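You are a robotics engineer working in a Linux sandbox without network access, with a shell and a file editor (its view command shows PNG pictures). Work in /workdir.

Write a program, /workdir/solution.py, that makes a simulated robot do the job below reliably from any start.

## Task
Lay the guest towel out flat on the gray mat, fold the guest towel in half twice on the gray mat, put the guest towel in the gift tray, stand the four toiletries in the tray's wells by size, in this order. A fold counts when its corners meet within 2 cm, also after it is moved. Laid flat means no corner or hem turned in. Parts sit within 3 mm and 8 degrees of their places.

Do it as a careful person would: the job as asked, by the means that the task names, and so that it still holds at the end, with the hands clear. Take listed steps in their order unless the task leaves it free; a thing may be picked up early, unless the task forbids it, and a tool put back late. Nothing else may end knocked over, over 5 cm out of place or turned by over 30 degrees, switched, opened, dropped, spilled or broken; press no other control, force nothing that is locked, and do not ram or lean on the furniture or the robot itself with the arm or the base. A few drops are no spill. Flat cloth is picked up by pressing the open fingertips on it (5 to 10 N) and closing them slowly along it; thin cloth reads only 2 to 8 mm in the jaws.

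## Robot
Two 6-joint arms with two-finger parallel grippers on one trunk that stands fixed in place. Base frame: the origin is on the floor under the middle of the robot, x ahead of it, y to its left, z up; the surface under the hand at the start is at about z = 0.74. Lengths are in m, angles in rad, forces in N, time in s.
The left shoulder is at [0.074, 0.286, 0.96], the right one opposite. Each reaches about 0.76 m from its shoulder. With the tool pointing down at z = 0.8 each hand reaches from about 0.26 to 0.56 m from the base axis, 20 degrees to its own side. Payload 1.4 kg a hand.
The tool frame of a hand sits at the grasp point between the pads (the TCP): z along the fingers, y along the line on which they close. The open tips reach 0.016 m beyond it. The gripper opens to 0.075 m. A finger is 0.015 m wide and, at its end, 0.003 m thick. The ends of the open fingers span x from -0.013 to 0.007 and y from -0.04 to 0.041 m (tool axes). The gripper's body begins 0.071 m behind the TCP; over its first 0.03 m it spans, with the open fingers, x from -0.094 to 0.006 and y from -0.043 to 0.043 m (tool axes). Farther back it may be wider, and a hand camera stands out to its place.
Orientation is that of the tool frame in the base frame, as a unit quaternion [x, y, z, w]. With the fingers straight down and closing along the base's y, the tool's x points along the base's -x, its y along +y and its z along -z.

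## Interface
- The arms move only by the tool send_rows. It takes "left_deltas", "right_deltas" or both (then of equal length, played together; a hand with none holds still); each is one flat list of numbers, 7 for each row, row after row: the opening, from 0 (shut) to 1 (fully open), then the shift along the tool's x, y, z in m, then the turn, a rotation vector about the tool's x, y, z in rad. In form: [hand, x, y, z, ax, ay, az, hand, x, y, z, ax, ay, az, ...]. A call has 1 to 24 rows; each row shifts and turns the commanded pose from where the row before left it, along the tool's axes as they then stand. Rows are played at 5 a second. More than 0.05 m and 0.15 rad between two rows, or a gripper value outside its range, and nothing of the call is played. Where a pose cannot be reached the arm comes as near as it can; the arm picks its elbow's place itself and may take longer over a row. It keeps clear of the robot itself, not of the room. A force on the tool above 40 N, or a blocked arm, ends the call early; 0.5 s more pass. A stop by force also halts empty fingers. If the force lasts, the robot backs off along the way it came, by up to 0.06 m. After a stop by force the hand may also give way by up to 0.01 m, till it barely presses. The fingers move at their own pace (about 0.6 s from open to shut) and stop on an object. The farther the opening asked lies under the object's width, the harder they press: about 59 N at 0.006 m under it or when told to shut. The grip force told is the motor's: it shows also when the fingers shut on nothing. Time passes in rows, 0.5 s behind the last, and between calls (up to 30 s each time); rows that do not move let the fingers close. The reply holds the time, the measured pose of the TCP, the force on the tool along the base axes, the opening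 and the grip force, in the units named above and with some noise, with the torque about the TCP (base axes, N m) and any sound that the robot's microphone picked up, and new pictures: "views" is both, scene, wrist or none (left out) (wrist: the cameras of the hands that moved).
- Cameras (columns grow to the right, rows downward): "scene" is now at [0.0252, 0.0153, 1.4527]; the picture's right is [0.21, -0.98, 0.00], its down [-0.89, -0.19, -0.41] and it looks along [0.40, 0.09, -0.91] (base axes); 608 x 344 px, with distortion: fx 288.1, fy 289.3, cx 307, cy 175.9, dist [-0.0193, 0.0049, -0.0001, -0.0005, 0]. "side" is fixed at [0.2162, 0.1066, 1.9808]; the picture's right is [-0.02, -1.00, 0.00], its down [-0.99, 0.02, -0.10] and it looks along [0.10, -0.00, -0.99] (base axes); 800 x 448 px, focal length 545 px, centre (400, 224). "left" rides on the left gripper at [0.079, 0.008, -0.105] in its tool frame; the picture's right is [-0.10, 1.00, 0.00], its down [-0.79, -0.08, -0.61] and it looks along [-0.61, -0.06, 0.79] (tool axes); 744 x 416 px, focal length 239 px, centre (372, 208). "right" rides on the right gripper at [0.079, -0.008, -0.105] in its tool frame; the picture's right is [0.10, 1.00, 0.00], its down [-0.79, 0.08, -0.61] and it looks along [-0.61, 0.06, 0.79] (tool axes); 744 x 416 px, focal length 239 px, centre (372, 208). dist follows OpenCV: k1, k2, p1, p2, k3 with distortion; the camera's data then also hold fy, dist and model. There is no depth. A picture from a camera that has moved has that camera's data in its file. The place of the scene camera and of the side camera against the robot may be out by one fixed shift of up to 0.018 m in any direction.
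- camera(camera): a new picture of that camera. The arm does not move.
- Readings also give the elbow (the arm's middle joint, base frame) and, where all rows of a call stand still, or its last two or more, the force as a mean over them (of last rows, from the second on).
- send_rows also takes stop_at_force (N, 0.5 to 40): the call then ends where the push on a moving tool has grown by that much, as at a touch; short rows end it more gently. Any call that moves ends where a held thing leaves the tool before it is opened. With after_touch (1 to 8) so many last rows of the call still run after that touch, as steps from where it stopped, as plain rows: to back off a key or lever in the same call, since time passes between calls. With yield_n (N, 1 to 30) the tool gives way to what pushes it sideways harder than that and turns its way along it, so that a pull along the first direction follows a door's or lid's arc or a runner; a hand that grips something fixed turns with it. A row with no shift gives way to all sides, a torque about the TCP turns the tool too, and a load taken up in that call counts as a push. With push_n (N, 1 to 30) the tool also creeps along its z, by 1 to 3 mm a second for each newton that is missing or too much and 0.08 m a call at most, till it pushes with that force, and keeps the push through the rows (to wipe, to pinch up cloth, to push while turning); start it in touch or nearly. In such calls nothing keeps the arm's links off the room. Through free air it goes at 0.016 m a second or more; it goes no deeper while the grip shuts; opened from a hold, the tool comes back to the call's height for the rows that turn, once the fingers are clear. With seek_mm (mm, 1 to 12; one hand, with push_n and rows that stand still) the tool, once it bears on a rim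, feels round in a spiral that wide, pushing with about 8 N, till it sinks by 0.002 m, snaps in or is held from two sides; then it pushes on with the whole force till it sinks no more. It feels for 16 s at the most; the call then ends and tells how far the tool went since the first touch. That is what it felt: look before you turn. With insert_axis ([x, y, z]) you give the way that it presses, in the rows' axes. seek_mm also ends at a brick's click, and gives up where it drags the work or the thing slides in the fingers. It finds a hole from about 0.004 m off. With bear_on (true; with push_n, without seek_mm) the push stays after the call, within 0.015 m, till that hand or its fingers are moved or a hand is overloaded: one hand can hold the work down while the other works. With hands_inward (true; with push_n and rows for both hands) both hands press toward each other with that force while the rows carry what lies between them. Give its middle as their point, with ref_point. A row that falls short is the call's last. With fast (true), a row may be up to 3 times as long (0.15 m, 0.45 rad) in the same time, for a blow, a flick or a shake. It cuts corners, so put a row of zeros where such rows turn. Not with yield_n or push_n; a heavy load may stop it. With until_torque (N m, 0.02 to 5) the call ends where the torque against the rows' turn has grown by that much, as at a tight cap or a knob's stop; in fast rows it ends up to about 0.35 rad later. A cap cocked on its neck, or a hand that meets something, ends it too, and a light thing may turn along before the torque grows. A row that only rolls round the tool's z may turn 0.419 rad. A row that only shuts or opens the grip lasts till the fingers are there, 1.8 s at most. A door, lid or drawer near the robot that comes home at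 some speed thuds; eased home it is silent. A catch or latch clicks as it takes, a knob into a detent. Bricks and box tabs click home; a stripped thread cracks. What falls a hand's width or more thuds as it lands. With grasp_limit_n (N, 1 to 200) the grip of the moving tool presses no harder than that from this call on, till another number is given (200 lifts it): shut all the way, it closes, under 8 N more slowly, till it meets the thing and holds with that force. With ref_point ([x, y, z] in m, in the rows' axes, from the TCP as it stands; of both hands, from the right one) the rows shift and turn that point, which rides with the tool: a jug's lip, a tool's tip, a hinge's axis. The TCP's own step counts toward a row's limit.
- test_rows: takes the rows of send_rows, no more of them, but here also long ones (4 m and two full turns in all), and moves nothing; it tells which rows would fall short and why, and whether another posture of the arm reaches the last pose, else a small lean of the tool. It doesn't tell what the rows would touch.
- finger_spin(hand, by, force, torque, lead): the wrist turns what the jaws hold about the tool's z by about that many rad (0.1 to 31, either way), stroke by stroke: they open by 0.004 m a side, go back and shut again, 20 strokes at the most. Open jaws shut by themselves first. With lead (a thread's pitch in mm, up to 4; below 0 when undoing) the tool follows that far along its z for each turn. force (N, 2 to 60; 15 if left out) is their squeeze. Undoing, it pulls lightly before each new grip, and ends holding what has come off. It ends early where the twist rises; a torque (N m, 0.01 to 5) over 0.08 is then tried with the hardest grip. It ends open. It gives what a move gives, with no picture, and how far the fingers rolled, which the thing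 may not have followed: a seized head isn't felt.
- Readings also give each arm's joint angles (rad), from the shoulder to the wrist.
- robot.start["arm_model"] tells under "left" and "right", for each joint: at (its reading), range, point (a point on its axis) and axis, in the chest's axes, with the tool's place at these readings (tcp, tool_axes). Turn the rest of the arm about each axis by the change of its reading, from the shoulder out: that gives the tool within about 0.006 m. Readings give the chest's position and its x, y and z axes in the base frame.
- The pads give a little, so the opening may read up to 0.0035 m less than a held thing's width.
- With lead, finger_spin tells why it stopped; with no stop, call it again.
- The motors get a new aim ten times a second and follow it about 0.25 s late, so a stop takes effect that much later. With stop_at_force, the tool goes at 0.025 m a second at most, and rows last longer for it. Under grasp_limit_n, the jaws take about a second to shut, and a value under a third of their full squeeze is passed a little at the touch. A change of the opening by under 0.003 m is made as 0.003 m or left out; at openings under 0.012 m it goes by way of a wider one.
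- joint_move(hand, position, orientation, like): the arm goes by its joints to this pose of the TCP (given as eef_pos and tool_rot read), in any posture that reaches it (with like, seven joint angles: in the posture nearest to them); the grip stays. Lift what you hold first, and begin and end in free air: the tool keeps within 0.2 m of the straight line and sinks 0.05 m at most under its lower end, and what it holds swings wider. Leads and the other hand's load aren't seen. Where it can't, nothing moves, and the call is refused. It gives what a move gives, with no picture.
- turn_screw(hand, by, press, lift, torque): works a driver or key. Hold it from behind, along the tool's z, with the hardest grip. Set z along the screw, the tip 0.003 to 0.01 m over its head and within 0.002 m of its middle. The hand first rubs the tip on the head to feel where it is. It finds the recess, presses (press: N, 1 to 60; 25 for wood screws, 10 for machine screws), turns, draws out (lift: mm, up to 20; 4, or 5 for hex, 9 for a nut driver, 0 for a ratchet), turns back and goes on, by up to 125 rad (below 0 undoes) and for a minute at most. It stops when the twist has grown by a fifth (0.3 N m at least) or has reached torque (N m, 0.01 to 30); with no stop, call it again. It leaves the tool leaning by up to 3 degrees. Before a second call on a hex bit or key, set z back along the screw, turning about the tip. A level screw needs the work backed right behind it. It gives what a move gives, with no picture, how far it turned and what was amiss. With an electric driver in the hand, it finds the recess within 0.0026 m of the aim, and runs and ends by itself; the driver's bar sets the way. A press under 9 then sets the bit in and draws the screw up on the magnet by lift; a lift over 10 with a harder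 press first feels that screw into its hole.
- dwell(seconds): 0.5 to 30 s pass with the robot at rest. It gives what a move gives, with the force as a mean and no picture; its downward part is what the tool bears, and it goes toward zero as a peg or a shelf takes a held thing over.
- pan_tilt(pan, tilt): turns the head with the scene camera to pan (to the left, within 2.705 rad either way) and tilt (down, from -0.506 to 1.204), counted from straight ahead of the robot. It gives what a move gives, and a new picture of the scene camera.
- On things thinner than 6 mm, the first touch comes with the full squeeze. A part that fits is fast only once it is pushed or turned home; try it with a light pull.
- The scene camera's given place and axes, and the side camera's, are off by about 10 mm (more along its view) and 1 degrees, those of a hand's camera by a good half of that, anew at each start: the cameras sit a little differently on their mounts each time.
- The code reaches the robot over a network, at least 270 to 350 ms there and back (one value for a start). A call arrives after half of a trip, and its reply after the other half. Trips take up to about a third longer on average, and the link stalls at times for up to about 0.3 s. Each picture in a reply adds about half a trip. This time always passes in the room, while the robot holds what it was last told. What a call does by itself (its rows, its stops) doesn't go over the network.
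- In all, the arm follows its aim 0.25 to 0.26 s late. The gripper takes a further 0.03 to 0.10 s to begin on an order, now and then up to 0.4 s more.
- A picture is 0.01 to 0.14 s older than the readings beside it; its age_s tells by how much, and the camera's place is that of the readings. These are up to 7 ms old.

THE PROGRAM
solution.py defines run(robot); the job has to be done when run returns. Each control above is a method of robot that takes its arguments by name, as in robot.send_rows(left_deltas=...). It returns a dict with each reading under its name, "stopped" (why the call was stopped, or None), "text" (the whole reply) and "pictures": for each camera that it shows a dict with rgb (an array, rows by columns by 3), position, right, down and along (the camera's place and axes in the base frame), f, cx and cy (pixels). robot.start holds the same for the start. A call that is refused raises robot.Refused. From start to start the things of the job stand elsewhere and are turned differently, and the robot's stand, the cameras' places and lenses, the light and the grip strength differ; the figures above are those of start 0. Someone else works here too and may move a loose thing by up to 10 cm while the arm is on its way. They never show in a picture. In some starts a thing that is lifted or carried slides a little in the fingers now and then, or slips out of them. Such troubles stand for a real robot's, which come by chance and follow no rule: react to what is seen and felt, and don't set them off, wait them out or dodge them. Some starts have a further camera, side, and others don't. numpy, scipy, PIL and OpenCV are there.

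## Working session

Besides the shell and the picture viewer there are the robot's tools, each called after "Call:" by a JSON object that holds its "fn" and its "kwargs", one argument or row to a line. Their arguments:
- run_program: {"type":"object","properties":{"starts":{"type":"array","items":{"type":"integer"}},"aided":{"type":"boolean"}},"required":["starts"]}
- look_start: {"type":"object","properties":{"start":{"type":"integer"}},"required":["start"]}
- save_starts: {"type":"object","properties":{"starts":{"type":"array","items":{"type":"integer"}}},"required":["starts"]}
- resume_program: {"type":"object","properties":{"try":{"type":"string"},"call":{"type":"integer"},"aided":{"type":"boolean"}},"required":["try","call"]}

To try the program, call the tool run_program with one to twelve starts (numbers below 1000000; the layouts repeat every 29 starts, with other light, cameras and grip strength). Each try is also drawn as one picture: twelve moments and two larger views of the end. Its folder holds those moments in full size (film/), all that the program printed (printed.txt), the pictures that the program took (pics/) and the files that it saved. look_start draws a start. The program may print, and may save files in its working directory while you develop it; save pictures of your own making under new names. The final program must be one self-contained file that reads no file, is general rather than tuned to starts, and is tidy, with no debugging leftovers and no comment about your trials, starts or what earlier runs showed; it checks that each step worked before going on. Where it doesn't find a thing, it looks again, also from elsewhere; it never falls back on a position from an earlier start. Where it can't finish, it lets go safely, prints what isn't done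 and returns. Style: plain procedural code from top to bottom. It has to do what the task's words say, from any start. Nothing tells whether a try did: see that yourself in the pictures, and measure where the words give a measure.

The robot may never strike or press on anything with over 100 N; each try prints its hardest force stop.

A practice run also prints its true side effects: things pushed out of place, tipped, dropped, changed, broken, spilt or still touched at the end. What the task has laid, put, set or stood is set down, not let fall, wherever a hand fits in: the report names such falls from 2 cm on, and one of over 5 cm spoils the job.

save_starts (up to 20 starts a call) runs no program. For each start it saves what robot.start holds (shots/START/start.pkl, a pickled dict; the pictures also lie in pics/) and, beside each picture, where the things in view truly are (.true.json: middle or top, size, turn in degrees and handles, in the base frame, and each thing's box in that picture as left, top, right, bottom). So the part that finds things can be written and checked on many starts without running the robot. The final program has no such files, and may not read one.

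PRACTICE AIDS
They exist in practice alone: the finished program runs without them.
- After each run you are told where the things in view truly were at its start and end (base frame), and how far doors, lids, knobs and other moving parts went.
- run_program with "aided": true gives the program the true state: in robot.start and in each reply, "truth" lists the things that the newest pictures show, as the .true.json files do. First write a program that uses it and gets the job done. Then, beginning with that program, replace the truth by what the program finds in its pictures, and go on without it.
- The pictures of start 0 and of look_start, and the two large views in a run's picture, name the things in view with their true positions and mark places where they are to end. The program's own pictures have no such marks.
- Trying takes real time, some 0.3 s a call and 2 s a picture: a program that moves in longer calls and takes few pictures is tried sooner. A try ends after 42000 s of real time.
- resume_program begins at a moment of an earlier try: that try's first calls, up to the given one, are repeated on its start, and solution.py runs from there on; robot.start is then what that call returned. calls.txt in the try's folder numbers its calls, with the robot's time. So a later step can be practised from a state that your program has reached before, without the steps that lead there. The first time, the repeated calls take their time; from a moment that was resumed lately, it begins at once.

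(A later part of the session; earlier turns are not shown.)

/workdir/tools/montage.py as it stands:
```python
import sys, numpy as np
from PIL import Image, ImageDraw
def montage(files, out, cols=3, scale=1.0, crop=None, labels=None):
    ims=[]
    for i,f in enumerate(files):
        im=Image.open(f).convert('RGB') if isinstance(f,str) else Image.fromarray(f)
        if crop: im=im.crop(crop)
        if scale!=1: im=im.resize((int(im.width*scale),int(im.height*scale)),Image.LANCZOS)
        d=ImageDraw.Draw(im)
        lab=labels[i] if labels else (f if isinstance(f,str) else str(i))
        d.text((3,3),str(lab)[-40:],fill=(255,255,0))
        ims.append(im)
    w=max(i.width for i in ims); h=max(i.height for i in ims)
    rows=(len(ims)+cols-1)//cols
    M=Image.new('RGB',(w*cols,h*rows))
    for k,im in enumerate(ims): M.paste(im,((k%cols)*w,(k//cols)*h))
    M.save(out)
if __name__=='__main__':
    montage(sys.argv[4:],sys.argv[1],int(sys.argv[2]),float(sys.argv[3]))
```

View /workdir/tmp/m.png

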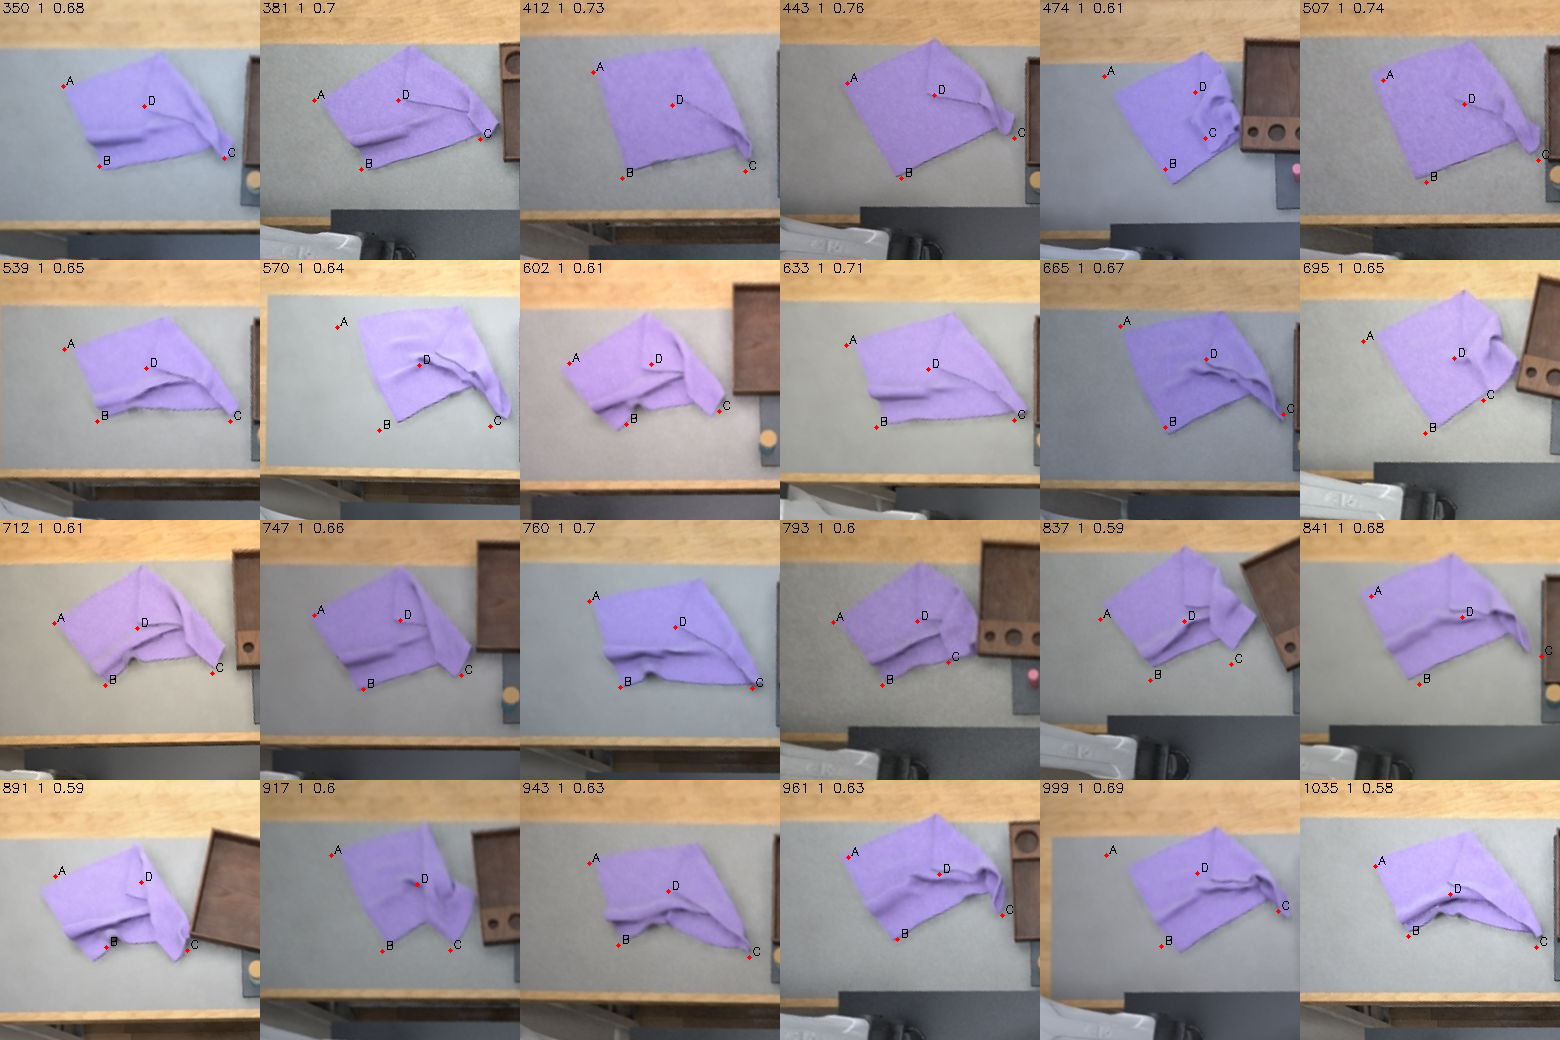

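```bash
cd /workdir; for r in 024_start474 024_start695 025_start793 025_start837 025_start917 025_start891 024_start350; do echo == $r; grep -vE '^  #' runs/$r/log.txt | grep -E 'place \[|anchor|look TOWEL|set left|survey' | head -7 | cut -c1-230; done
```

```text
== 024_start474
[14] survey True [0.368  0.231  0.0015] [0.4673 0.0634 3.1017] {'name': 'gift tray', 'centre': [0.469, 0.071, 0.762], 'size': [0.254, 0.24, 0.024], 'yaw': 178.0, 'tilt': 0, 'foot_top_z': [0.75, 0.774]} (array([ 0.378 , -0.0219,  0
[14] place [(1.21, 0.411), (1.02, 0.421), (1.12, 0.431), (1.23, 0.441), (1.35, 0.451), (1.46, 0.461), (1.56, 0.471)]
[14] place [0.2547 0.4209 0.0015]
[14] look TOWEL [[0.353, 0.538, 0.743], [0.325, 0.381, 0.743], [0.294, 0.329, 0.743], [0.407, 0.526, 0.787]] open 0.31 top 0.799 edges [0.159 0.061 0.231 0.071] diag [0.217 0.172]
[35] anchor [0.355  0.238  0.2015] 0.0 [0.2015 0.     0.    ]
[47] set left [ 0.0012 -0.0003 -0.0008] [0.3694 0.2675] [0.2015 0.     0.    ]
[55] look TOWEL [[0.492, 0.502, 0.744], [0.277, 0.362, 0.743], [0.349, 0.27, 0.749], [0.454, 0.293, 0.753]] open 0.61 top 0.783 edges [0.257 0.117 0.108 0.213] diag [0.273 0.19 ]
== 024_start695
[14] survey True [ 0.3714  0.2334 -0.0057] [0.4506 0.0241 2.9334] {'name': 'gift tray', 'centre': [0.451, 0.03, 0.762], 'size': [0.254, 0.24, 0.024], 'yaw': 168.0, 'tilt': 0, 'foot_top_z': [0.75, 0.774]} (array([ 0.3652, -0.0484, 
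[14] place [(1.24, 0.384), (0.84, 0.394), (0.87, 0.404), (0.98, 0.414), (1.09, 0.424), (1.15, 0.434), (1.26, 0.444), (1.37, 0.454)]
[14] place [ 0.2559  0.3941 -0.0057]
[14] look TOWEL [[0.353, 0.538, 0.743], [0.325, 0.381, 0.743], [0.294, 0.329, 0.743], [0.407, 0.526, 0.787]] open 0.31 top 0.799 edges [0.159 0.061 0.231 0.071] diag [0.217 0.172]
[38] anchor [0.3549 0.2105 0.1943] 0.0 [0.1943 0.     0.    ]
[50] set left [ 0.0014 -0.0014  0.    ] [0.3695 0.2399] [0.1943 0.     0.    ]
[58] look TOWEL [[0.484, 0.506, 0.744], [0.27, 0.363, 0.743], [0.347, 0.231, 0.75], [0.445, 0.297, 0.754]] open 0.65 top 0.782 edges [0.257 0.153 0.118 0.213] diag [0.307 0.187]
== 025_start793
[13] survey True [ 0.3711  0.2342 -0.0027] [0.4692 0.0664 3.0964] {'name': 'gift tray', 'centre': [0.469, 0.071, 0.762], 'size': [0.254, 0.24, 0.024], 'yaw': 178.0, 'tilt': 0, 'foot_top_z': [0.75, 0.774]} (array([ 0.3791, -0.0192,
[13] place [(1.21, 0.414), (1.11, 0.424), (1.21, 0.434), (1.33, 0.444), (1.42, 0.454), (11.02, 0.464), (12.4, 0.474)]
[13] place [ 0.2555  0.4245 -0.0027]
[13] look TOWEL [[0.353, 0.538, 0.743], [0.325, 0.381, 0.743], [0.294, 0.329, 0.743], [0.407, 0.526, 0.787]] open 0.31 top 0.799 edges [0.159 0.061 0.231 0.071] diag [0.217 0.172]
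[36] anchor [0.355  0.2412 0.1973] 0.0 [0.1973 0.     0.    ]
[48] set left [ 0.0006 -0.0008  0.0002] [0.3695 0.2706] [0.1973 0.     0.    ]
[56] look TOWEL [[0.435, 0.531, 0.743], [0.29, 0.418, 0.743], [0.342, 0.266, 0.755], [0.438, 0.336, 0.752]] open 0.6 top 0.782 edges [0.184 0.161 0.119 0.195] diag [0.281 0.169]
== 025_start837
[14] survey True [ 0.3746  0.2376 -0.0079] [0.4565 0.0302 3.563 ] {'name': 'gift tray', 'centre': [0.454, 0.032, 0.762], 'size': [0.254, 0.24, 0.024], 'yaw': -155.0, 'tilt': 0, 'foot_top_z': [0.75, 0.774]} (array([ 0.3602, -0.0614
[14] place [(1.02, 0.409), (1.05, 0.419), (1.1, 0.429), (1.21, 0.439), (1.26, 0.449), (1.37, 0.459), (1.5, 0.469), (1.65, 0.479)]
[14] place [ 0.2563  0.4086 -0.0079]
[14] look TOWEL [[0.353, 0.538, 0.743], [0.325, 0.381, 0.743], [0.294, 0.329, 0.743], [0.407, 0.526, 0.787]] open 0.31 top 0.799 edges [0.159 0.061 0.231 0.071] diag [0.217 0.172]
[38] anchor [0.3549 0.2248 0.1921] 0.0 [0.1921 0.     0.    ]
[50] set left [0.001  0.0003 0.0007] [0.3696 0.2541] [0.1921 0.     0.    ]
[58] look TOWEL [[0.446, 0.519, 0.743], [0.304, 0.403, 0.743], [0.342, 0.215, 0.743], [0.441, 0.324, 0.752]] open 0.59 top 0.778 edges [0.183 0.192 0.148 0.195] diag [0.321 0.158]
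== 025_start917
[14] survey True [ 0.4715  0.2367 -0.0039] [0.5067 0.04   3.2533] {'name': 'gift tray', 'centre': [0.506, 0.043, 0.762], 'size': [0.254, 0.24, 0.024], 'yaw': -173.0, 'tilt': 0, 'foot_top_z': [0.75, 0.774]} (array([ 0.4485, -0.0596
[14] place [(0.91, 0.387), (0.9, 0.397), (0.98, 0.407), (1.08, 0.417), (1.19, 0.427), (1.26, 0.437), (1.41, 0.447), (10.99, 0.457)]
[14] place [ 0.2861  0.3974 -0.0039]
[14] look TOWEL [[0.453, 0.538, 0.743], [0.425, 0.381, 0.743], [0.394, 0.329, 0.743], [0.507, 0.526, 0.787]] open 0.31 top 0.799 edges [0.159 0.061 0.231 0.071] diag [0.217 0.172]
[32] anchor [0.3854 0.214  0.1961] 0.0 [0.1961 0.     0.    ]
[43] set left [ 0.002  -0.0012  0.0006] [0.3999 0.2434] [0.1961 0.     0.    ]
[51] look TOWEL [[0.598, 0.492, 0.744], [0.375, 0.375, 0.743], [0.377, 0.217, 0.743], [0.53, 0.294, 0.759]] open 0.6 top 0.781 edges [0.252 0.158 0.172 0.21 ] diag [0.353 0.176]
== 025_start891
[13] survey True [ 0.4704  0.2398 -0.003 ] [0.5166 0.0376 4.4773] {'name': 'gift tray', 'centre': [0.517, 0.037, 0.762], 'size': [0.254, 0.24, 0.024], 'yaw': -103.0, 'tilt': 0, 'foot_top_z': [0.75, 0.774]} (array([ 0.4568, -0.0591
[13] place [(1.07, 0.4), (1.07, 0.41), (1.11, 0.42), (1.22, 0.43), (1.33, 0.44), (1.45, 0.45), (1.51, 0.46), (1.72, 0.47)]
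[13] place [ 0.2848  0.4003 -0.003 ]
[13] look TOWEL [[0.453, 0.538, 0.743], [0.425, 0.382, 0.743], [0.394, 0.329, 0.743], [0.507, 0.526, 0.787]] open 0.31 top 0.799 edges [0.158 0.061 0.231 0.071] diag [0.217 0.171]
[37] anchor [0.3843 0.217  0.197 ] 0.0 [0.197 0.    0.   ]
[49] set left [ 0.0001 -0.0027 -0.0001] [0.3988 0.2465] [0.197 0.    0.   ]
[57] look TOWEL [[0.548, 0.531, 0.744], [0.384, 0.414, 0.743], [0.378, 0.228, 0.746], [0.533, 0.334, 0.752]] open 0.59 top 0.782 edges [0.201 0.186 0.188 0.198] diag [0.347 0.169]
== 024_start350
[14] survey True [ 0.421   0.2404 -0.    ] [ 0.4532 -0.0337  4.665 ] {'name': 'gift tray', 'centre': [0.453, -0.035, 0.762], 'size': [0.254, 0.24, 0.024], 'yaw': -93.0, 'tilt': 0, 'foot_top_z': [0.75, 0.774]} (array([ 0.4099, -0.0
[14] place [(0.28, 0.33), (0.31, 0.34), (0.39, 0.35), (0.49, 0.36), (0.58, 0.37), (0.64, 0.38), (0.74, 0.39), (0.85, 0.4)]
[14] place [ 0.255   0.3304 -0.    ]
[14] look TOWEL [[0.403, 0.538, 0.743], [0.375, 0.382, 0.743], [0.344, 0.329, 0.743], [0.457, 0.526, 0.787]] open 0.31 top 0.799 edges [0.158 0.061 0.231 0.071] diag [0.217 0.171]
[37] anchor [0.355  0.1474 0.2   ] 0.0 [0.2 0.  0. ]
[49] set left [ 0.0008 -0.0014  0.0002] [0.3694 0.1769] [0.2 0.  0. ]
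[57] look TOWEL [[0.522, 0.515, 0.744], [0.337, 0.43, 0.743], [0.355, 0.142, 0.755], [0.475, 0.327, 0.752]] open 0.68 top 0.781 edges [0.204 0.289 0.221 0.194] diag [0.409 0.172]
```

```bash
cd /workdir; python3 tools/looks.py 024,025 0 1; ls runs/025_start793; ls runs/025_start793/film | head -20
```

```text
calls.txt
film
film.png
log.txt
pics
printed.txt
solution.py
trace.pkl
00_0s.png
01_14s.png
02_27s.png
03_53s.png
04_74s.png
05_102s.png
06_135s.png
07_172s.png
08_210s.png
09_251s.png
10_309s.png
11_354s.png
```

```bash
cd /workdir; cat tools/ev.py; python3 tools/ev.py 025 hover,pinned,opened,lifted,fold2,nipped,lifted4,over4,after | cut -c1-200
```

```text
# per-start event table: fold 1 (top - bottom per side), then the 4-corner stack after each step
import sys,re,glob,os,numpy as np
np.set_printoptions(precision=1,suppress=True,linewidth=200)
def events(d):
    out=[]; n=0
    for l in open(d+'/log.txt'):
        if l.startswith('  #'): n=int(l.split()[0][1:]); continue
        m=re.match(r'\[(\d+)\] ([\w ]+?) TOWEL (\[\[.*\]\]) open ([\d.]+) top ([\d.]+)',l)
        if m: out.append((m.group(2),np.array(eval(m.group(3)))*100,n,int(m.group(1)),float(m.group(5))))
        elif ' FLAT' in l or ' MISS' in l or '] op ' in l or '] far ' in l: out.append((l.split(' ',1)[1].strip(),None,n,0,0))
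    return out
def runs(k): return sorted(glob.glob(f'/workdir/runs/{k}_start*'),key=lambda s:int(s.split('start')[-1]))
def span(c,k=2): return np.linalg.norm((c[:,None]-c)[...,:k],axis=-1).max()
if __name__=='__main__':
  for d in runs(sys.argv[1]):
    E=events(d); tags=[e[0] for e in E]
    if 'fold1' not in tags: continue
    c=E[tags.index('fold1')][1]; y=np.argsort(c[:,1]); R=y[:2][np.argsort(c[y[:2],2])]; L=y[2:][np.argsort(c[y[2:],2])]
    print(d.split('start')[-1],open(d+'/log.txt').readline()[4:90].strip())
    if sys.argv[2]=='1':
        F=E[tags.index('FLAT'):tags.index('fold1')+1]; hov=[e[1] for e in F if e[0]=='hover'][-1]
        for h,(lo,u) in (('right',R),('left',L)):
            ws=[e[0].split()[-3:] for e in F if e[0].startswith('far '+h)]
            print('  ',h[0],'W/F',' '.join('%s/%.1f'%(w[0] if w[0]=='None' else '%.1f'%(float(w[0])*100),float(w[2])*100) for w in ws),'drag(%+.1f %+.1f)'%tuple([e[1] for e in F if e[0]=='pinned'][0][lo,:2]-hov[lo,:2]),' '.join('%s(%+.1f %+.1f %.1f)'%(e[0][:4],*(e[1][u]-e[1][lo])) for e in F if e[0] in('opened','lifted','patted')))
    else:
        order=[L[0],L[1],R[1],R[0]]; op=''
        for t,c,n,ts,top in E[tags.index('fold1')+1:]:
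            if c is None: op=t; continue
            if t.split()[0] not in sys.argv[2].split(','): continue
            r=c[order]-[*c[:,:2].mean(0),74.13]
            print('   %-12s'%t,' '.join('(%+.1f %+.1f %.1f)'%(q[1],q[0],q[2]) for q in r),'span %.1f at %.1f %.1f top %.1f #%d'%(span(c),*c[:,:2].mean(0),top*100-74.13,n))
747 {'glide': 0.006, 'from2': 0.04, 'depth2': 0.035, 'depth3': 0.055, 'drag': 0.03}
   hover        (+3.9 +0.3 0.2) (+3.9 +0.7 1.0) (-3.2 -0.4 7.2) (-4.5 -0.6 6.1) span 8.5 at 41.6 42.6 top 9.4 #122
   hover        (+3.2 +0.0 0.2) (+3.2 +0.4 1.0) (-2.7 -0.1 8.1) (-3.8 -0.3 6.7) span 7.0 at 41.9 43.3 top 10.2 #123
   hover        (+3.0 -0.1 0.2) (+3.0 +0.3 1.0) (-2.7 +0.1 6.4) (-3.5 -0.2 4.6) span 6.5 at 42.0 44.4 top 8.5 #125
   hover        (+3.1 -0.1 0.2) (+3.1 +0.3 1.0) (-2.7 +0.0 6.5) (-3.5 -0.3 4.7) span 6.6 at 42.2 45.3 top 8.4 #126
   hover        (+3.1 -0.1 0.2) (+3.1 +0.3 1.0) (-2.6 +0.0 6.4) (-3.5 -0.2 4.6) span 6.5 at 42.2 46.1 top 8.4 #127
   hover        (+3.0 -0.1 0.2) (+3.0 +0.2 1.0) (-2.7 +0.0 6.5) (-3.5 -0.1 4.7) span 6.5 at 42.2 47.0 top 8.6 #128
   pinned       (+3.2 -0.1 0.2) (+3.2 +0.4 1.1) (-2.9 -0.1 4.0) (-3.6 -0.3 2.5) span 6.8 at 42.2 46.7 top 6.9 #129
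   opened       (+1.7 +0.0 0.2) (+1.7 +0.5 1.0) (+0.7 +0.2 4.5) (-4.1 -0.7 4.9) span 5.9 at 42.2 48.3 top 4.9 #130
   lifted       (+0.4 -0.4 0.2) (+0.4 +0.1 0.8) (+1.1 -0.1 1.5) (-1.8 +0.4 3.1) span 2.9 at 42.6 49.7 top 4.3 #131
   fold2        (+0.4 -0.4 0.2) (+0.4 +0.1 0.8) (+1.1 -0.1 1.5) (-1.8 +0.4 3.1) span 2.9 at 42.6 49.7 top 4.3 #133
   nipped       (+0.3 -0.4 0.2) (+0.4 +0.1 0.8) (+1.1 -0.1 1.5) (-1.9 +0.4 3.1) span 3.0 at 42.6 49.4 top 4.5 #141
   lifted4      (-2.6 -0.7 8.8) (-0.9 -0.4 9.8) (+1.5 +0.2 11.7) (+2.1 +0.9 15.2) span 5.0 at 44.1 50.4 top 28.4 #142
   over4        (+3.4 -2.0 1.7) (-0.4 -0.3 5.4) (-1.3 +0.7 8.0) (-1.6 +1.5 12.7) span 6.1 at 62.5 -13.1 top 22.4 #144
   pinned       (+2.5 +1.3 1.7) (+1.3 +1.7 2.3) (-1.4 +0.3 2.0) (-2.3 -3.3 3.4) span 6.6 at 58.2 -11.8 top 8.6 #149
   opened       (+2.4 +1.4 1.7) (+1.2 +1.7 2.2) (-1.5 +0.4 2.1) (-2.3 -3.6 3.5) span 6.9 at 58.1 -11.8 top 6.9 #150
   lifted       (+2.5 +1.5 1.7) (+1.2 +1.6 2.2) (-1.4 +0.5 2.1) (-2.2 -3.5 3.6) span 6.9 at 58.0 -11.8 top 6.8 #151
   after tray   (+2.5 +1.5 1.7) (+1.2 +1.6 2.2) (-1.4 +0.5 2.1) (-2.2 -3.5 3.6) span 6.9 at 58.0 -11.8 top 6.8 #153
   after all    (+2.5 +1.5 1.7) (+1.2 +1.6 2.2) (-1.4 +0.5 2.1) (-2.2 -3.5 3.6) span 6.9 at 58.0 -11.8 top 6.8 #188
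841 {'glide': 0.015, 'from2': 0.03, 'depth2': 0.035, 'depth3': 0.055, 'drag': 0.03}
   hover        (+3.9 +1.2 0.3) (+3.9 -0.7 1.8) (-3.6 -0.2 7.0) (-4.2 -0.4 5.7) span 8.3 at 45.1 47.0 top 7.2 #111
   hover        (+3.1 +1.1 0.3) (+3.1 -0.8 1.8) (-3.0 +0.0 7.6) (-3.3 -0.3 6.3) span 6.6 at 45.2 47.8 top 7.9 #112
   hover        (+2.3 +0.7 0.3) (+2.3 -1.1 1.8) (-2.3 +0.4 6.3) (-2.3 +0.1 5.0) span 4.8 at 45.6 48.7 top 6.6 #114
   hover        (+2.4 +0.8 0.3) (+2.4 -1.0 1.8) (-2.4 +0.3 6.3) (-2.3 -0.0 4.9) span 5.0 at 45.5 48.6 top 6.6 #115
   pinned       (+2.1 +0.7 0.2) (+2.0 -1.0 1.5) (-2.1 +0.3 3.4) (-2.0 +0.0 2.1) span 4.3 at 45.6 48.3 top 5.4 #116
   opened       (+1.3 +0.7 0.2) (+1.3 -0.9 1.6) (-0.3 +0.4 3.4) (-2.1 -0.2 3.9) span 3.5 at 45.8 48.3 top 4.5 #117
   lifted       (+0.5 +0.0 0.3) (+0.8 -1.5 1.0) (+0.5 +0.1 0.9) (-1.9 +1.3 1.1) span 3.9 at 46.5 49.1 top 3.6 #118
   fold2        (+0.5 +0.0 0.3) (+0.8 -1.5 1.0) (+0.5 +0.1 0.9) (-1.9 +1.3 1.1) span 3.9 at 46.5 49.1 top 3.6 #120
   nipped       (+0.6 +0.0 0.2) (+0.9 -1.5 0.8) (+0.8 +0.0 0.9) (-2.4 +1.5 0.9) span 4.5 at 46.6 48.6 top 4.3 #128
   lifted4      (-2.2 +0.0 10.3) (-0.4 -1.1 11.6) (+0.9 -0.2 12.5) (+1.9 +1.4 16.7) span 4.3 at 49.2 51.1 top 29.5 #129
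   over4        (+1.0 -2.7 4.5) (+0.1 +1.0 6.2) (+0.2 +0.8 7.5) (-1.3 +1.0 11.7) span 4.3 at 52.0 -16.2 top 23.0 #131
   pinned       (-0.2 +0.8 3.4) (+1.0 +1.2 3.2) (+0.6 +0.5 3.5) (-1.3 -2.4 4.0) span 4.3 at 45.7 -15.9 top 8.3 #136
   opened       (-0.2 +0.7 3.4) (+1.0 +1.1 3.2) (+0.6 +0.4 3.5) (-1.4 -2.4 4.0) span 4.2 at 45.8 -15.9 top 6.8 #137
   lifted       (-0.2 +0.7 3.4) (+1.0 +1.1 3.2) (+0.6 +0.4 3.5) (-1.4 -2.4 4.0) span 4.2 at 45.8 -15.9 top 5.1 #138
   after tray   (-0.2 +0.7 3.4) (+1.0 +1.1 3.2) (+0.6 +0.4 3.5) (-1.4 -2.4 4.0) span 4.2 at 45.8 -15.9 top 5.1 #140
   after all    (-0.2 +0.7 3.4) (+1.0 +1.1 3.2) (+0.6 +0.4 3.5) (-1.4 -2.4 4.0) span 4.2 at 45.8 -15.9 top 5.1 #174
999 {'glide': 0.006, 'from2': 0.03, 'depth2': 0.035, 'depth3': 0.045, 'drag': 0.01}
   hover        (+4.5 -0.5 0.3) (+4.2 -0.4 1.1) (-4.0 +0.7 6.1) (-4.6 +0.3 4.9) span 9.1 at 41.9 46.7 top 7.1 #104
   hover        (+3.5 -0.6 0.3) (+3.2 -0.5 1.1) (-3.1 +0.7 6.6) (-3.5 +0.4 5.3) span 7.1 at 42.0 47.7 top 7.9 #105
   hover        (+3.5 -0.7 0.3) (+3.2 -0.6 1.0) (-3.3 +0.8 4.9) (-3.3 +0.5 3.4) span 7.0 at 42.0 49.7 top 6.3 #107
   hover        (+3.6 -0.7 0.3) (+3.3 -0.6 1.0) (-3.5 +0.8 5.1) (-3.5 +0.4 3.6) span 7.3 at 42.0 49.6 top 6.6 #108
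   pinned       (+3.5 +0.1 0.2) (+3.2 +0.2 1.0) (-3.1 +0.1 2.6) (-3.5 -0.3 1.5) span 7.0 at 42.2 49.2 top 5.5 #109
   opened       (+2.0 +0.2 0.2) (+1.8 +0.4 0.9) (+1.0 -0.1 3.7) (-4.9 -0.4 2.2) span 6.9 at 42.5 50.2 top 4.5 #110
   lifted       (+0.3 +0.0 0.2) (+0.1 +0.1 1.0) (+0.8 -0.5 1.8) (-1.1 +0.3 2.6) span 2.1 at 42.8 52.0 top 4.0 #111
   fold2        (+0.3 +0.0 0.2) (+0.1 +0.1 1.0) (+0.8 -0.5 1.8) (-1.1 +0.3 2.6) span 2.1 at 42.8 52.0 top 4.0 #113
   nipped       (+0.3 +0.0 0.2) (+0.1 +0.1 1.0) (+0.7 -0.5 1.7) (-1.2 +0.4 2.6) span 2.1 at 43.1 51.1 top 3.9 #121
   lifted4      (-1.0 -0.5 6.3) (-1.2 -0.8 8.3) (+1.1 -0.1 10.2) (+1.2 +1.3 13.4) span 3.3 at 44.6 53.9 top 26.8 #122
   over4        (+1.4 -1.9 1.7) (+1.1 -0.9 3.9) (-0.4 +1.2 6.1) (-2.0 +1.7 10.2) span 5.0 at 51.1 -10.2 top 22.6 #124
   pinned       (+0.5 +0.7 1.8) (+0.8 +0.5 2.4) (+0.0 +0.7 3.1) (-1.5 -1.9 3.7) span 3.3 at 47.9 -8.9 top 5.9 #129
   opened       (+0.5 +0.7 1.8) (+0.8 +0.5 2.4) (+0.0 +0.7 3.0) (-1.5 -1.9 3.7) span 3.3 at 47.9 -8.9 top 5.4 #130
   lifted       (+0.5 +0.7 1.8) (+0.8 +0.5 2.4) (+0.0 +0.7 3.1) (-1.5 -1.9 3.7) span 3.3 at 47.9 -8.9 top 5.3 #131
   after tray   (+0.5 +0.7 1.8) (+0.8 +0.5 2.4) (+0.0 +0.7 3.1) (-1.5 -1.9 3.7) span 3.3 at 47.9 -8.9 top 5.3 #133
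   after all    (+0.5 +0.7 1.8) (+0.8 +0.5 2.4) (+0.0 +0.7 3.1) (-1.5 -1.9 3.7) span 3.3 at 47.9 -8.9 top 5.3 #175
1035 {'glide': 0.015, 'from2': 0.03, 'depth2': 0.035, 'depth3': 0.045, 'drag': 0.03}
   hover        (+2.9 +1.1 0.2) (+3.7 +0.9 0.6) (-2.8 +0.1 7.5) (-3.7 -2.1 4.8) span 8.0 at 47.5 51.3 top 7.5 #138
   hover        (+2.5 +0.8 0.2) (+3.3 +0.5 0.7) (-2.7 +0.5 8.1) (-3.0 -1.9 5.2) span 6.7 at 47.9 51.7 top 8.1 #139
   hover        (+1.5 +0.5 0.2) (+2.3 +0.2 0.7) (-2.1 +0.8 7.2) (-1.7 -1.5 4.2) span 4.4 at 48.2 52.9 top 7.2 #141
   hover        (+1.7 +0.6 0.2) (+2.5 +0.3 0.6) (-2.4 +0.8 7.1) (-1.9 -1.6 4.1) span 4.9 at 48.1 52.7 top 7.1 #142
   pinned       (+1.2 +0.6 0.2) (+2.1 +0.4 0.8) (-1.9 +0.6 4.5) (-1.5 -1.7 1.5) span 4.1 at 48.3 52.2 top 5.7 #143
   opened       (+0.1 +0.6 0.2) (+0.9 +0.4 0.7) (+1.4 +0.8 1.4) (-2.4 -1.8 1.6) span 4.6 at 48.4 52.2 top 4.5 #144
   lifted       (-0.9 +0.2 0.2) (-0.1 -0.1 0.6) (+0.4 +1.0 1.3) (+0.6 -1.0 2.3) span 2.0 at 49.1 53.8 top 4.0 #145
   fold2        (-0.9 +0.2 0.2) (-0.1 -0.1 0.6) (+0.4 +1.0 1.3) (+0.6 -1.0 2.4) span 2.0 at 49.1 53.8 top 4.0 #147
   nipped       (-0.9 +0.1 0.2) (-0.0 -0.1 0.6) (+0.4 +1.0 1.3) (+0.6 -1.0 2.3) span 2.0 at 49.0 53.7 top 4.2 #155
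   lifted4      (-3.1 -1.5 7.7) (+0.1 -0.3 7.7) (+1.2 +1.5 8.7) (+1.9 +0.2 10.1) span 5.3 at 49.2 52.4 top 26.0 #156
   over4        (+2.0 -3.8 2.1) (+0.2 -1.2 3.6) (-1.6 +2.3 3.7) (-0.5 +2.8 5.3) span 7.1 at 62.0 -8.7 top 20.2 #158
   pinned       (+0.8 -1.0 1.7) (+0.2 +0.8 1.7) (-0.9 +0.5 2.6) (-0.2 -0.4 3.7) span 2.2 at 55.7 -8.3 top 6.5 #163
   opened       (+0.8 -1.0 1.7) (+0.3 +0.8 1.7) (-0.8 +0.5 2.6) (-0.2 -0.4 3.6) span 2.1 at 55.7 -8.4 top 6.4 #164
   lifted       (+0.8 -0.7 1.7) (+0.2 +0.9 1.7) (-0.8 +0.5 2.7) (-0.1 -0.6 3.7) span 2.0 at 55.4 -8.4 top 6.4 #165
   after tray   (+0.8 -0.7 1.7) (+0.2 +0.9 1.7) (-0.8 +0.5 2.7) (-0.1 -0.6 3.7) span 2.0 at 55.4 -8.4 top 6.4 #167
   after all    (+0.8 -0.8 1.7) (+0.2 +0.8 1.7) (-0.8 +0.5 2.7) (-0.1 -0.5 3.7) span 2.0 at 55.5 -8.4 top 6.4 #193
```

```bash
cd /workdir; python3 tools/ev.py 025 1 | cut -c1-200;  python3 tools/ev.py 024 fold1,fold2 | cut -c1-200; cat tools/pf.py | head -40
```

```text
747 {'glide': 0.006, 'from2': 0.04, 'depth2': 0.035, 'depth3': 0.055, 'drag': 0.03}
   r W/F 15.3/6.9 15.1/3.8 12.7/5.7 12.8/4.0 12.5/3.5 drag(-0.5 +0.0) open(+0.7 +0.6 0.7) lift(+0.7 +0.6 0.6)
   l W/F 14.7/7.2 15.0/4.3 13.3/5.8 12.9/3.8 12.6/3.6 drag(-0.2 +0.0) open(+0.3 +0.0 1.0) lift(+0.5 +0.0 0.8)
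841 {'glide': 0.015, 'from2': 0.03, 'depth2': 0.035, 'depth3': 0.055, 'drag': 0.03}
   r W/F 15.8/7.6 14.4/4.6 12.7/5.9 12.9/3.6 13.1/3.8 13.2/3.8 13.2/3.8 drag(+0.0 +0.6) open(-0.5 +0.5 0.9) lift(-0.5 +0.6 0.7)
   l W/F 14.7/7.4 14.7/4.6 13.0/6.1 12.9/3.9 12.9/3.5 12.9/3.5 13.1/3.7 drag(+0.0 -0.1) open(-4.7 -0.1 0.4) lift(-1.8 +0.1 1.4)
999 {'glide': 0.006, 'from2': 0.03, 'depth2': 0.035, 'depth3': 0.045, 'drag': 0.01}
   r W/F 15.9/7.1 14.3/4.1 12.8/5.1 12.7/4.0 12.6/3.7 drag(+0.3 +0.2) open(+0.1 +0.0 0.6) lift(+0.1 +0.0 0.6)
   l W/F 14.9/7.3 15.1/4.6 13.6/5.9 13.2/3.7 13.1/3.7 13.0/3.5 drag(-0.1 +0.0) open(-0.4 -0.2 1.2) lift(+0.1 -0.3 0.7)
1035 {'glide': 0.015, 'from2': 0.03, 'depth2': 0.035, 'depth3': 0.045, 'drag': 0.03}
   r W/F 15.6/7.3 13.7/4.3 12.3/5.5 12.2/4.1 12.7/3.9 12.6/4.0 drag(-1.4 +0.1) open(+1.9 +1.0 0.6) lift(+1.9 +0.9 0.6)
   l W/F 14.1/7.4 15.2/4.5 13.6/6.0 13.1/3.8 13.1/3.6 13.1/3.6 13.1/3.7 drag(+0.0 -0.1) open(-0.6 +0.9 1.3) lift(-0.4 +0.9 0.4)
350 {'glide': {'right': 0, 'left': 0}, 'from2': 0.04, 'depth2': 0.035, 'ops': ('v', 'b5',
   fold2        (+0.1 +0.3 0.3) (+0.0 -0.1 0.9) (+0.9 -0.3 1.5) (-1.2 +0.0 2.0) span 2.1 at 45.4 58.5 top 4.0 #121
381 {'glide': {'right': 0.012, 'left': 0.012}, 'from2': 0.04, 'depth2': 0.035, 'ops': ('fl
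   fold2        (+0.7 -0.0 0.2) (+1.2 -1.8 1.1) (-0.2 +1.2 0.4) (-1.6 +0.7 1.8) span 3.8 at 45.6 58.1 top 3.6 #123
412 {'glide': {'right': 0.022, 'left': 0.008}, 'from2': 0.04, 'depth2': 0.035, 'ops': ('sc
474 {'glide': {'right': 0.012, 'left': 0.012}, 'from2': 0.06, 'depth2': 0.035, 'ops': ('v'
507 {'glide': {'right': 0.022, 'left': 0.008}, 'from2': 0.06, 'depth2': 0.035, 'ops': ('fl
   fold2        (+0.4 +0.5 0.2) (+1.1 -0.3 1.0) (+0.6 -0.5 1.5) (-2.1 +0.5 2.7) span 3.3 at 42.8 58.2 top 4.4 #123
570 {'glide': {'right': 0.012, 'left': 0.012}, 'from2': 0.04, 'depth2': 0.026, 'ops': ('b5
   fold2        (+0.6 +0.0 0.2) (+0.8 -1.3 0.8) (+0.4 +0.0 1.4) (-1.8 +1.2 2.5) span 3.6 at 48.1 55.9 top 3.8 #123
602 {'glide': {'right': 0.022, 'left': 0.008}, 'from2': 0.04, 'depth2': 0.026, 'ops': ('v'
   fold2        (+0.7 +0.4 0.3) (+1.0 -2.1 0.8) (+0.3 -0.5 1.2) (-2.1 +2.0 0.5) span 5.1 at 45.5 48.8 top 3.9 #122
633 {'glide': {'right': 0, 'left': 0}, 'from2': 0.06, 'depth2': 0.026, 'ops': ('flat', 'b9
   fold2        (+1.2 -0.2 0.2) (+1.2 -1.2 1.1) (-0.4 +0.4 1.2) (-2.0 +1.0 1.6) span 4.0 at 48.8 62.6 top 4.1 #121
665 {'glide': {'right': 0.012, 'left': 0.012}, 'from2': 0.06, 'depth2': 0.026, 'ops': ('sc
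   fold2        (+0.2 +0.1 0.2) (+1.0 -1.2 0.8) (+0.4 +0.1 1.1) (-1.8 +1.1 1.1) span 3.6 at 48.8 58.2 top 4.0 #122
695 {'glide': {'right': 0.022, 'left': 0.008}, 'from2': 0.06, 'depth2': 0.026, 'ops': ('b5
   fold2        (+1.3 -0.5 0.2) (+1.1 -0.4 0.8) (-0.0 +0.2 1.1) (-2.2 +0.7 1.9) span 3.7 at 51.6 66.3 top 4.3 #120
# pictures that go with tagged events: pf.py RUN tag,tag cam cols scale [after]
import sys,re; sys.path.insert(0,'/workdir/tools')
from montage import montage
files,labs=[],[]
for run in sys.argv[1].split(','):
    tags=sys.argv[2].split(','); last=[]; on=len(sys.argv)<7
    for l in open(f'/workdir/runs/{run}/log.txt'):
        if not on: on=sys.argv[6] in l; continue
        if l.startswith('  #'):
            f=re.findall(r"'(\d+_\w+\.png)'",l)
            if f: last=f
            continue
        m=re.match(r'\[(\d+)\] ([\w ]+?) TOWEL',l)
        if m and len(sys.argv)>7 and m.group(2)==sys.argv[7]: break
        if m and m.group(2).split()[0] in tags:
            for f in last:
                if any(c in f for c in sys.argv[3].split(',')): files.append(f'/workdir/runs/{run}/pics/{f}'); labs.append(f'{run[9:]} {m.group(2)} t{m.group(1)} {f}')
montage(files,'/workdir/tmp/m.png',int(sys.argv[4]),float(sys.argv[5]),labels=labs); print(len(files))
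```

```bash
cd /workdir; sed -n 1,80p src/x10.py | cut -c1-260
```

```text
DEV_VIEWS,DEV_SCENE,DEV_BOTH='wrist',None,'both'
def pat(goals,floor):
    wishes={h:aimed_angles(h)*[1,0,1] for h in goals}
    move({h:[air_step(h,at(xy,floor+0.05),wishes[h],0.004,2),air_step(h,at(xy,floor+0.012),wishes[h],0.004,3)] for h,xy in goals.items()})
    for h in goals: press(h,6.5); log('pat',h,fingertip(h),goals[h])
    move({h:[air_step(h,aimed_tip(h)+UP*0.06,wishes[h],0.04,3),step()] for h in goals},views='wrist'); tw('patted')
def frame(rim):
    nl,nr,fr,fl=corners_of(rim); along=unit(fl+nl-fr-nr); return np.array([nl,nr,fr,fl]),along,-left_of(along)
def push(rim,how):
    corners,along,out=frame(rim); c=state['T'][:,:2]
    d=unit(along+out) if how=='v' else along; s=c@d; side=left_of(d)
    lat=(c@side).mean()+(0 if how=='v' else 0.025); jaw=0.024 if how=='v' else 0.03
    lead=-0.005 if how=='v' else 0.007
    a,b=d*(s.max()+lead+0.014)+side*lat,d*(max(s.min(),s.max()-0.03)+lead-0.008)+side*lat
    wish=(heading(d),0,0)
    travel({'left':(at(a,MAT_TOP+0.04),wish)},jaw)
    leg=air_step('left',at(a,MAT_TOP+0.008),wish,jaw,3); move({'left':[leg]}); settle({'left':leg[:2]}); press('left',6.5)
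    p=state['aim']['left'][0]; log('push down',fingertip('left')-at(a,MAT_TOP))
    move({'left':[step(p+at(b-a,-0.001)),step(rows=2)]},0.005,'wrist'); log('pushed',fingertip('left')-at(b,MAT_TOP)); tw('pushed')
    move({'left':[step(p+at(b-a+d*0.012,0.004),rows=2),step(p+at(b-a+d*0.012,0.06),rows=2)]})
    return True
def scoop(rim):
    corners,along,out=frame(rim); c=state['T'][:,:2]; s=c@along
    edge_at=along*s.max()+out*((c@out).mean()-0.025)
    grip=clamp(edge_at,-along,-1,0.065,4,play=0.15); fit_turn('left',grip)
    tip,angles=clamp_pose(grip,grip['jaw'],*grip['turn']); travel({'left':(tip+UP*0.06,angles)},JAW)
    over=clamp_step(grip,grip['jaw'],UP*0.015,3); move({'left':[over]}); settle({'left':over[:2]}); press('left',6.5)
    sunk=aimed_tip('left')-tip; last=0.065-min(np.ptp(s),0.025)-0.004
    move({'left':[clamp_step(grip,j,sunk) for j in np.linspace(grip['jaw'],last,7)]+[step(rows=2)]},views='wrist'); tw('pushed')
    move({'left':[clamp_step(grip,JAW,sunk,3),clamp_step(grip,JAW,sunk+UP*0.06,3)]})
    return True
def beam(rim,d):
    corners,along,out=frame(rim)
    grip=nip((corners[0]+corners[3])/2-along*d+out*0.005,out,-1,JAW,4)
    if not take('left',grip,rim): return False
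    tw('nipped')
    if not carry({'left':[hover(grip,0,z,0) for z in (0.05,0.12,0.12)]},0.02,'both'): return False
    tw('lifted4'); log('hull',true_thing('guest towel')['corners'])
    if not carry({'left':[hover(grip,0,0.04,0)]},0.015): return False
    set_down({'left':grip}); return True
def hang_carry(rim,how):
    corners,along,out=frame(rim); inward=-along
    grip=nip(corners[3]-out*0.045+inward*0.045,inward,-1,JAW,4)
    if how=='crease': inward=along; grip=clamp((corners[1]+corners[2])/2,inward,1,0.055,4,play=0.15)
    hang=LONG/2-0.06; end=dict(grip) if how=='nip' else landing(grip['spot']-inward*grip['depth'],inward,1,grip['depth'],4,MAT_TOP,0.1)
    steady_tilt('left',end,lambda g:laying(g,hang,0.01))
    if not take('left',grip,rim): return False
    tw('nipped'); lean=0.3 if how=='nip' else 0.6
    if not carry({'left':[hover(grip,*s) for s in ((0.005,0.04,lean),(0.04,0.1,0.7*lean),(0.09,0.16,0.2),(0.11,0.2,0.0))]},0.03,'wrist'): return False
    tw('lifted4'); track=laying(end,hang,0.01)
    if not carry({'left':track[:1]*4},0.03) or not carry({'left':track},0.022): return False
    set_down({'left':end}); return True
OPS={'v':lambda r:push(r,'v'),'flat':lambda r:push(r,'flat'),'scoop':scoop,'b5':lambda r:beam(r,0.05),'b7':lambda r:beam(r,0.07),'b9':lambda r:beam(r,0.09),
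     'nip':lambda r:hang_carry(r,'nip'),'crease':lambda r:hang_carry(r,'crease')}
def run(robot):
    global V
    n=startno(); robot=Spy(robot); begin(robot); v=n//29%12; state['late']=200
    g=[(0,0),(0.012,0.012),(0.022,0.008)][v%3]
    V=dict(glide=dict(right=g[0],left=g[1]),from2=(0.04,0.06)[v//3%2],depth2=(0.035,0.026)[v//6],
           ops=[('v','b5','flat','b9','nip'),('flat','b9','v','crease','b5'),('scoop','b7','v','nip','flat'),('b5','v','b7','scoop','crease')][v%4]); log(V)
    if 'fake' in os.getcwd(): survey(); truth_solids()
    else: log('survey',look_around(),state.get('mat'),state.get('tray'),true_thing('gift tray'),state['solids'].get('board'),true_thing('black prep board'))
    state['place']=work_place(); log('place',state['place'])
    rim=lay_flat()
    if rim is None: return
    log('FLAT'); state['fine']=True
    if not first_fold(rim): return log('MISS')
    c=state['T']; y=np.argsort(c[:,1]); tops={'right':c[y[:2]][c[y[:2],2].argmax()],'left':c[y[2:]][c[y[2:],2].argmax()]}
    pat({h:tops[h][:2]+[-0.01,-0.012*SIDE[h]] for h in HANDS},MAT_TOP+0.007)
    park(HANDS); rim,shown=towel_outline(0.749); c=tw('fold1'); log('uneven',unevenness(rim,shown,np.array([SHORT/2,LONG])),corners_of(rim))
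    if state['reply']['time_s']>290: return
    if not second_fold(rim): return log('MISS')
    c=state['T']; pat({'left':c[c[:,2].argmax(),:2]-0.012},MAT_TOP+0.014)
    park(HANDS); rim,shown=towel_outline(0.757); c=tw('fold2'); log('uneven',unevenness(rim,shown,np.array([SHORT/2,LONG/2])),corners_of(rim))
    for how in V['ops']:
        if state['reply']['time_s']>345 or np.ptp(c[:,:2],axis=0).max()>0.07 and 'fake' not in os.getcwd(): return
        log('op',how)
        if not OPS[how](rim): log('MISS'); let_go()
        park(HANDS); rim,shown=towel_outline(0.757); c=tw('after '+how)
```

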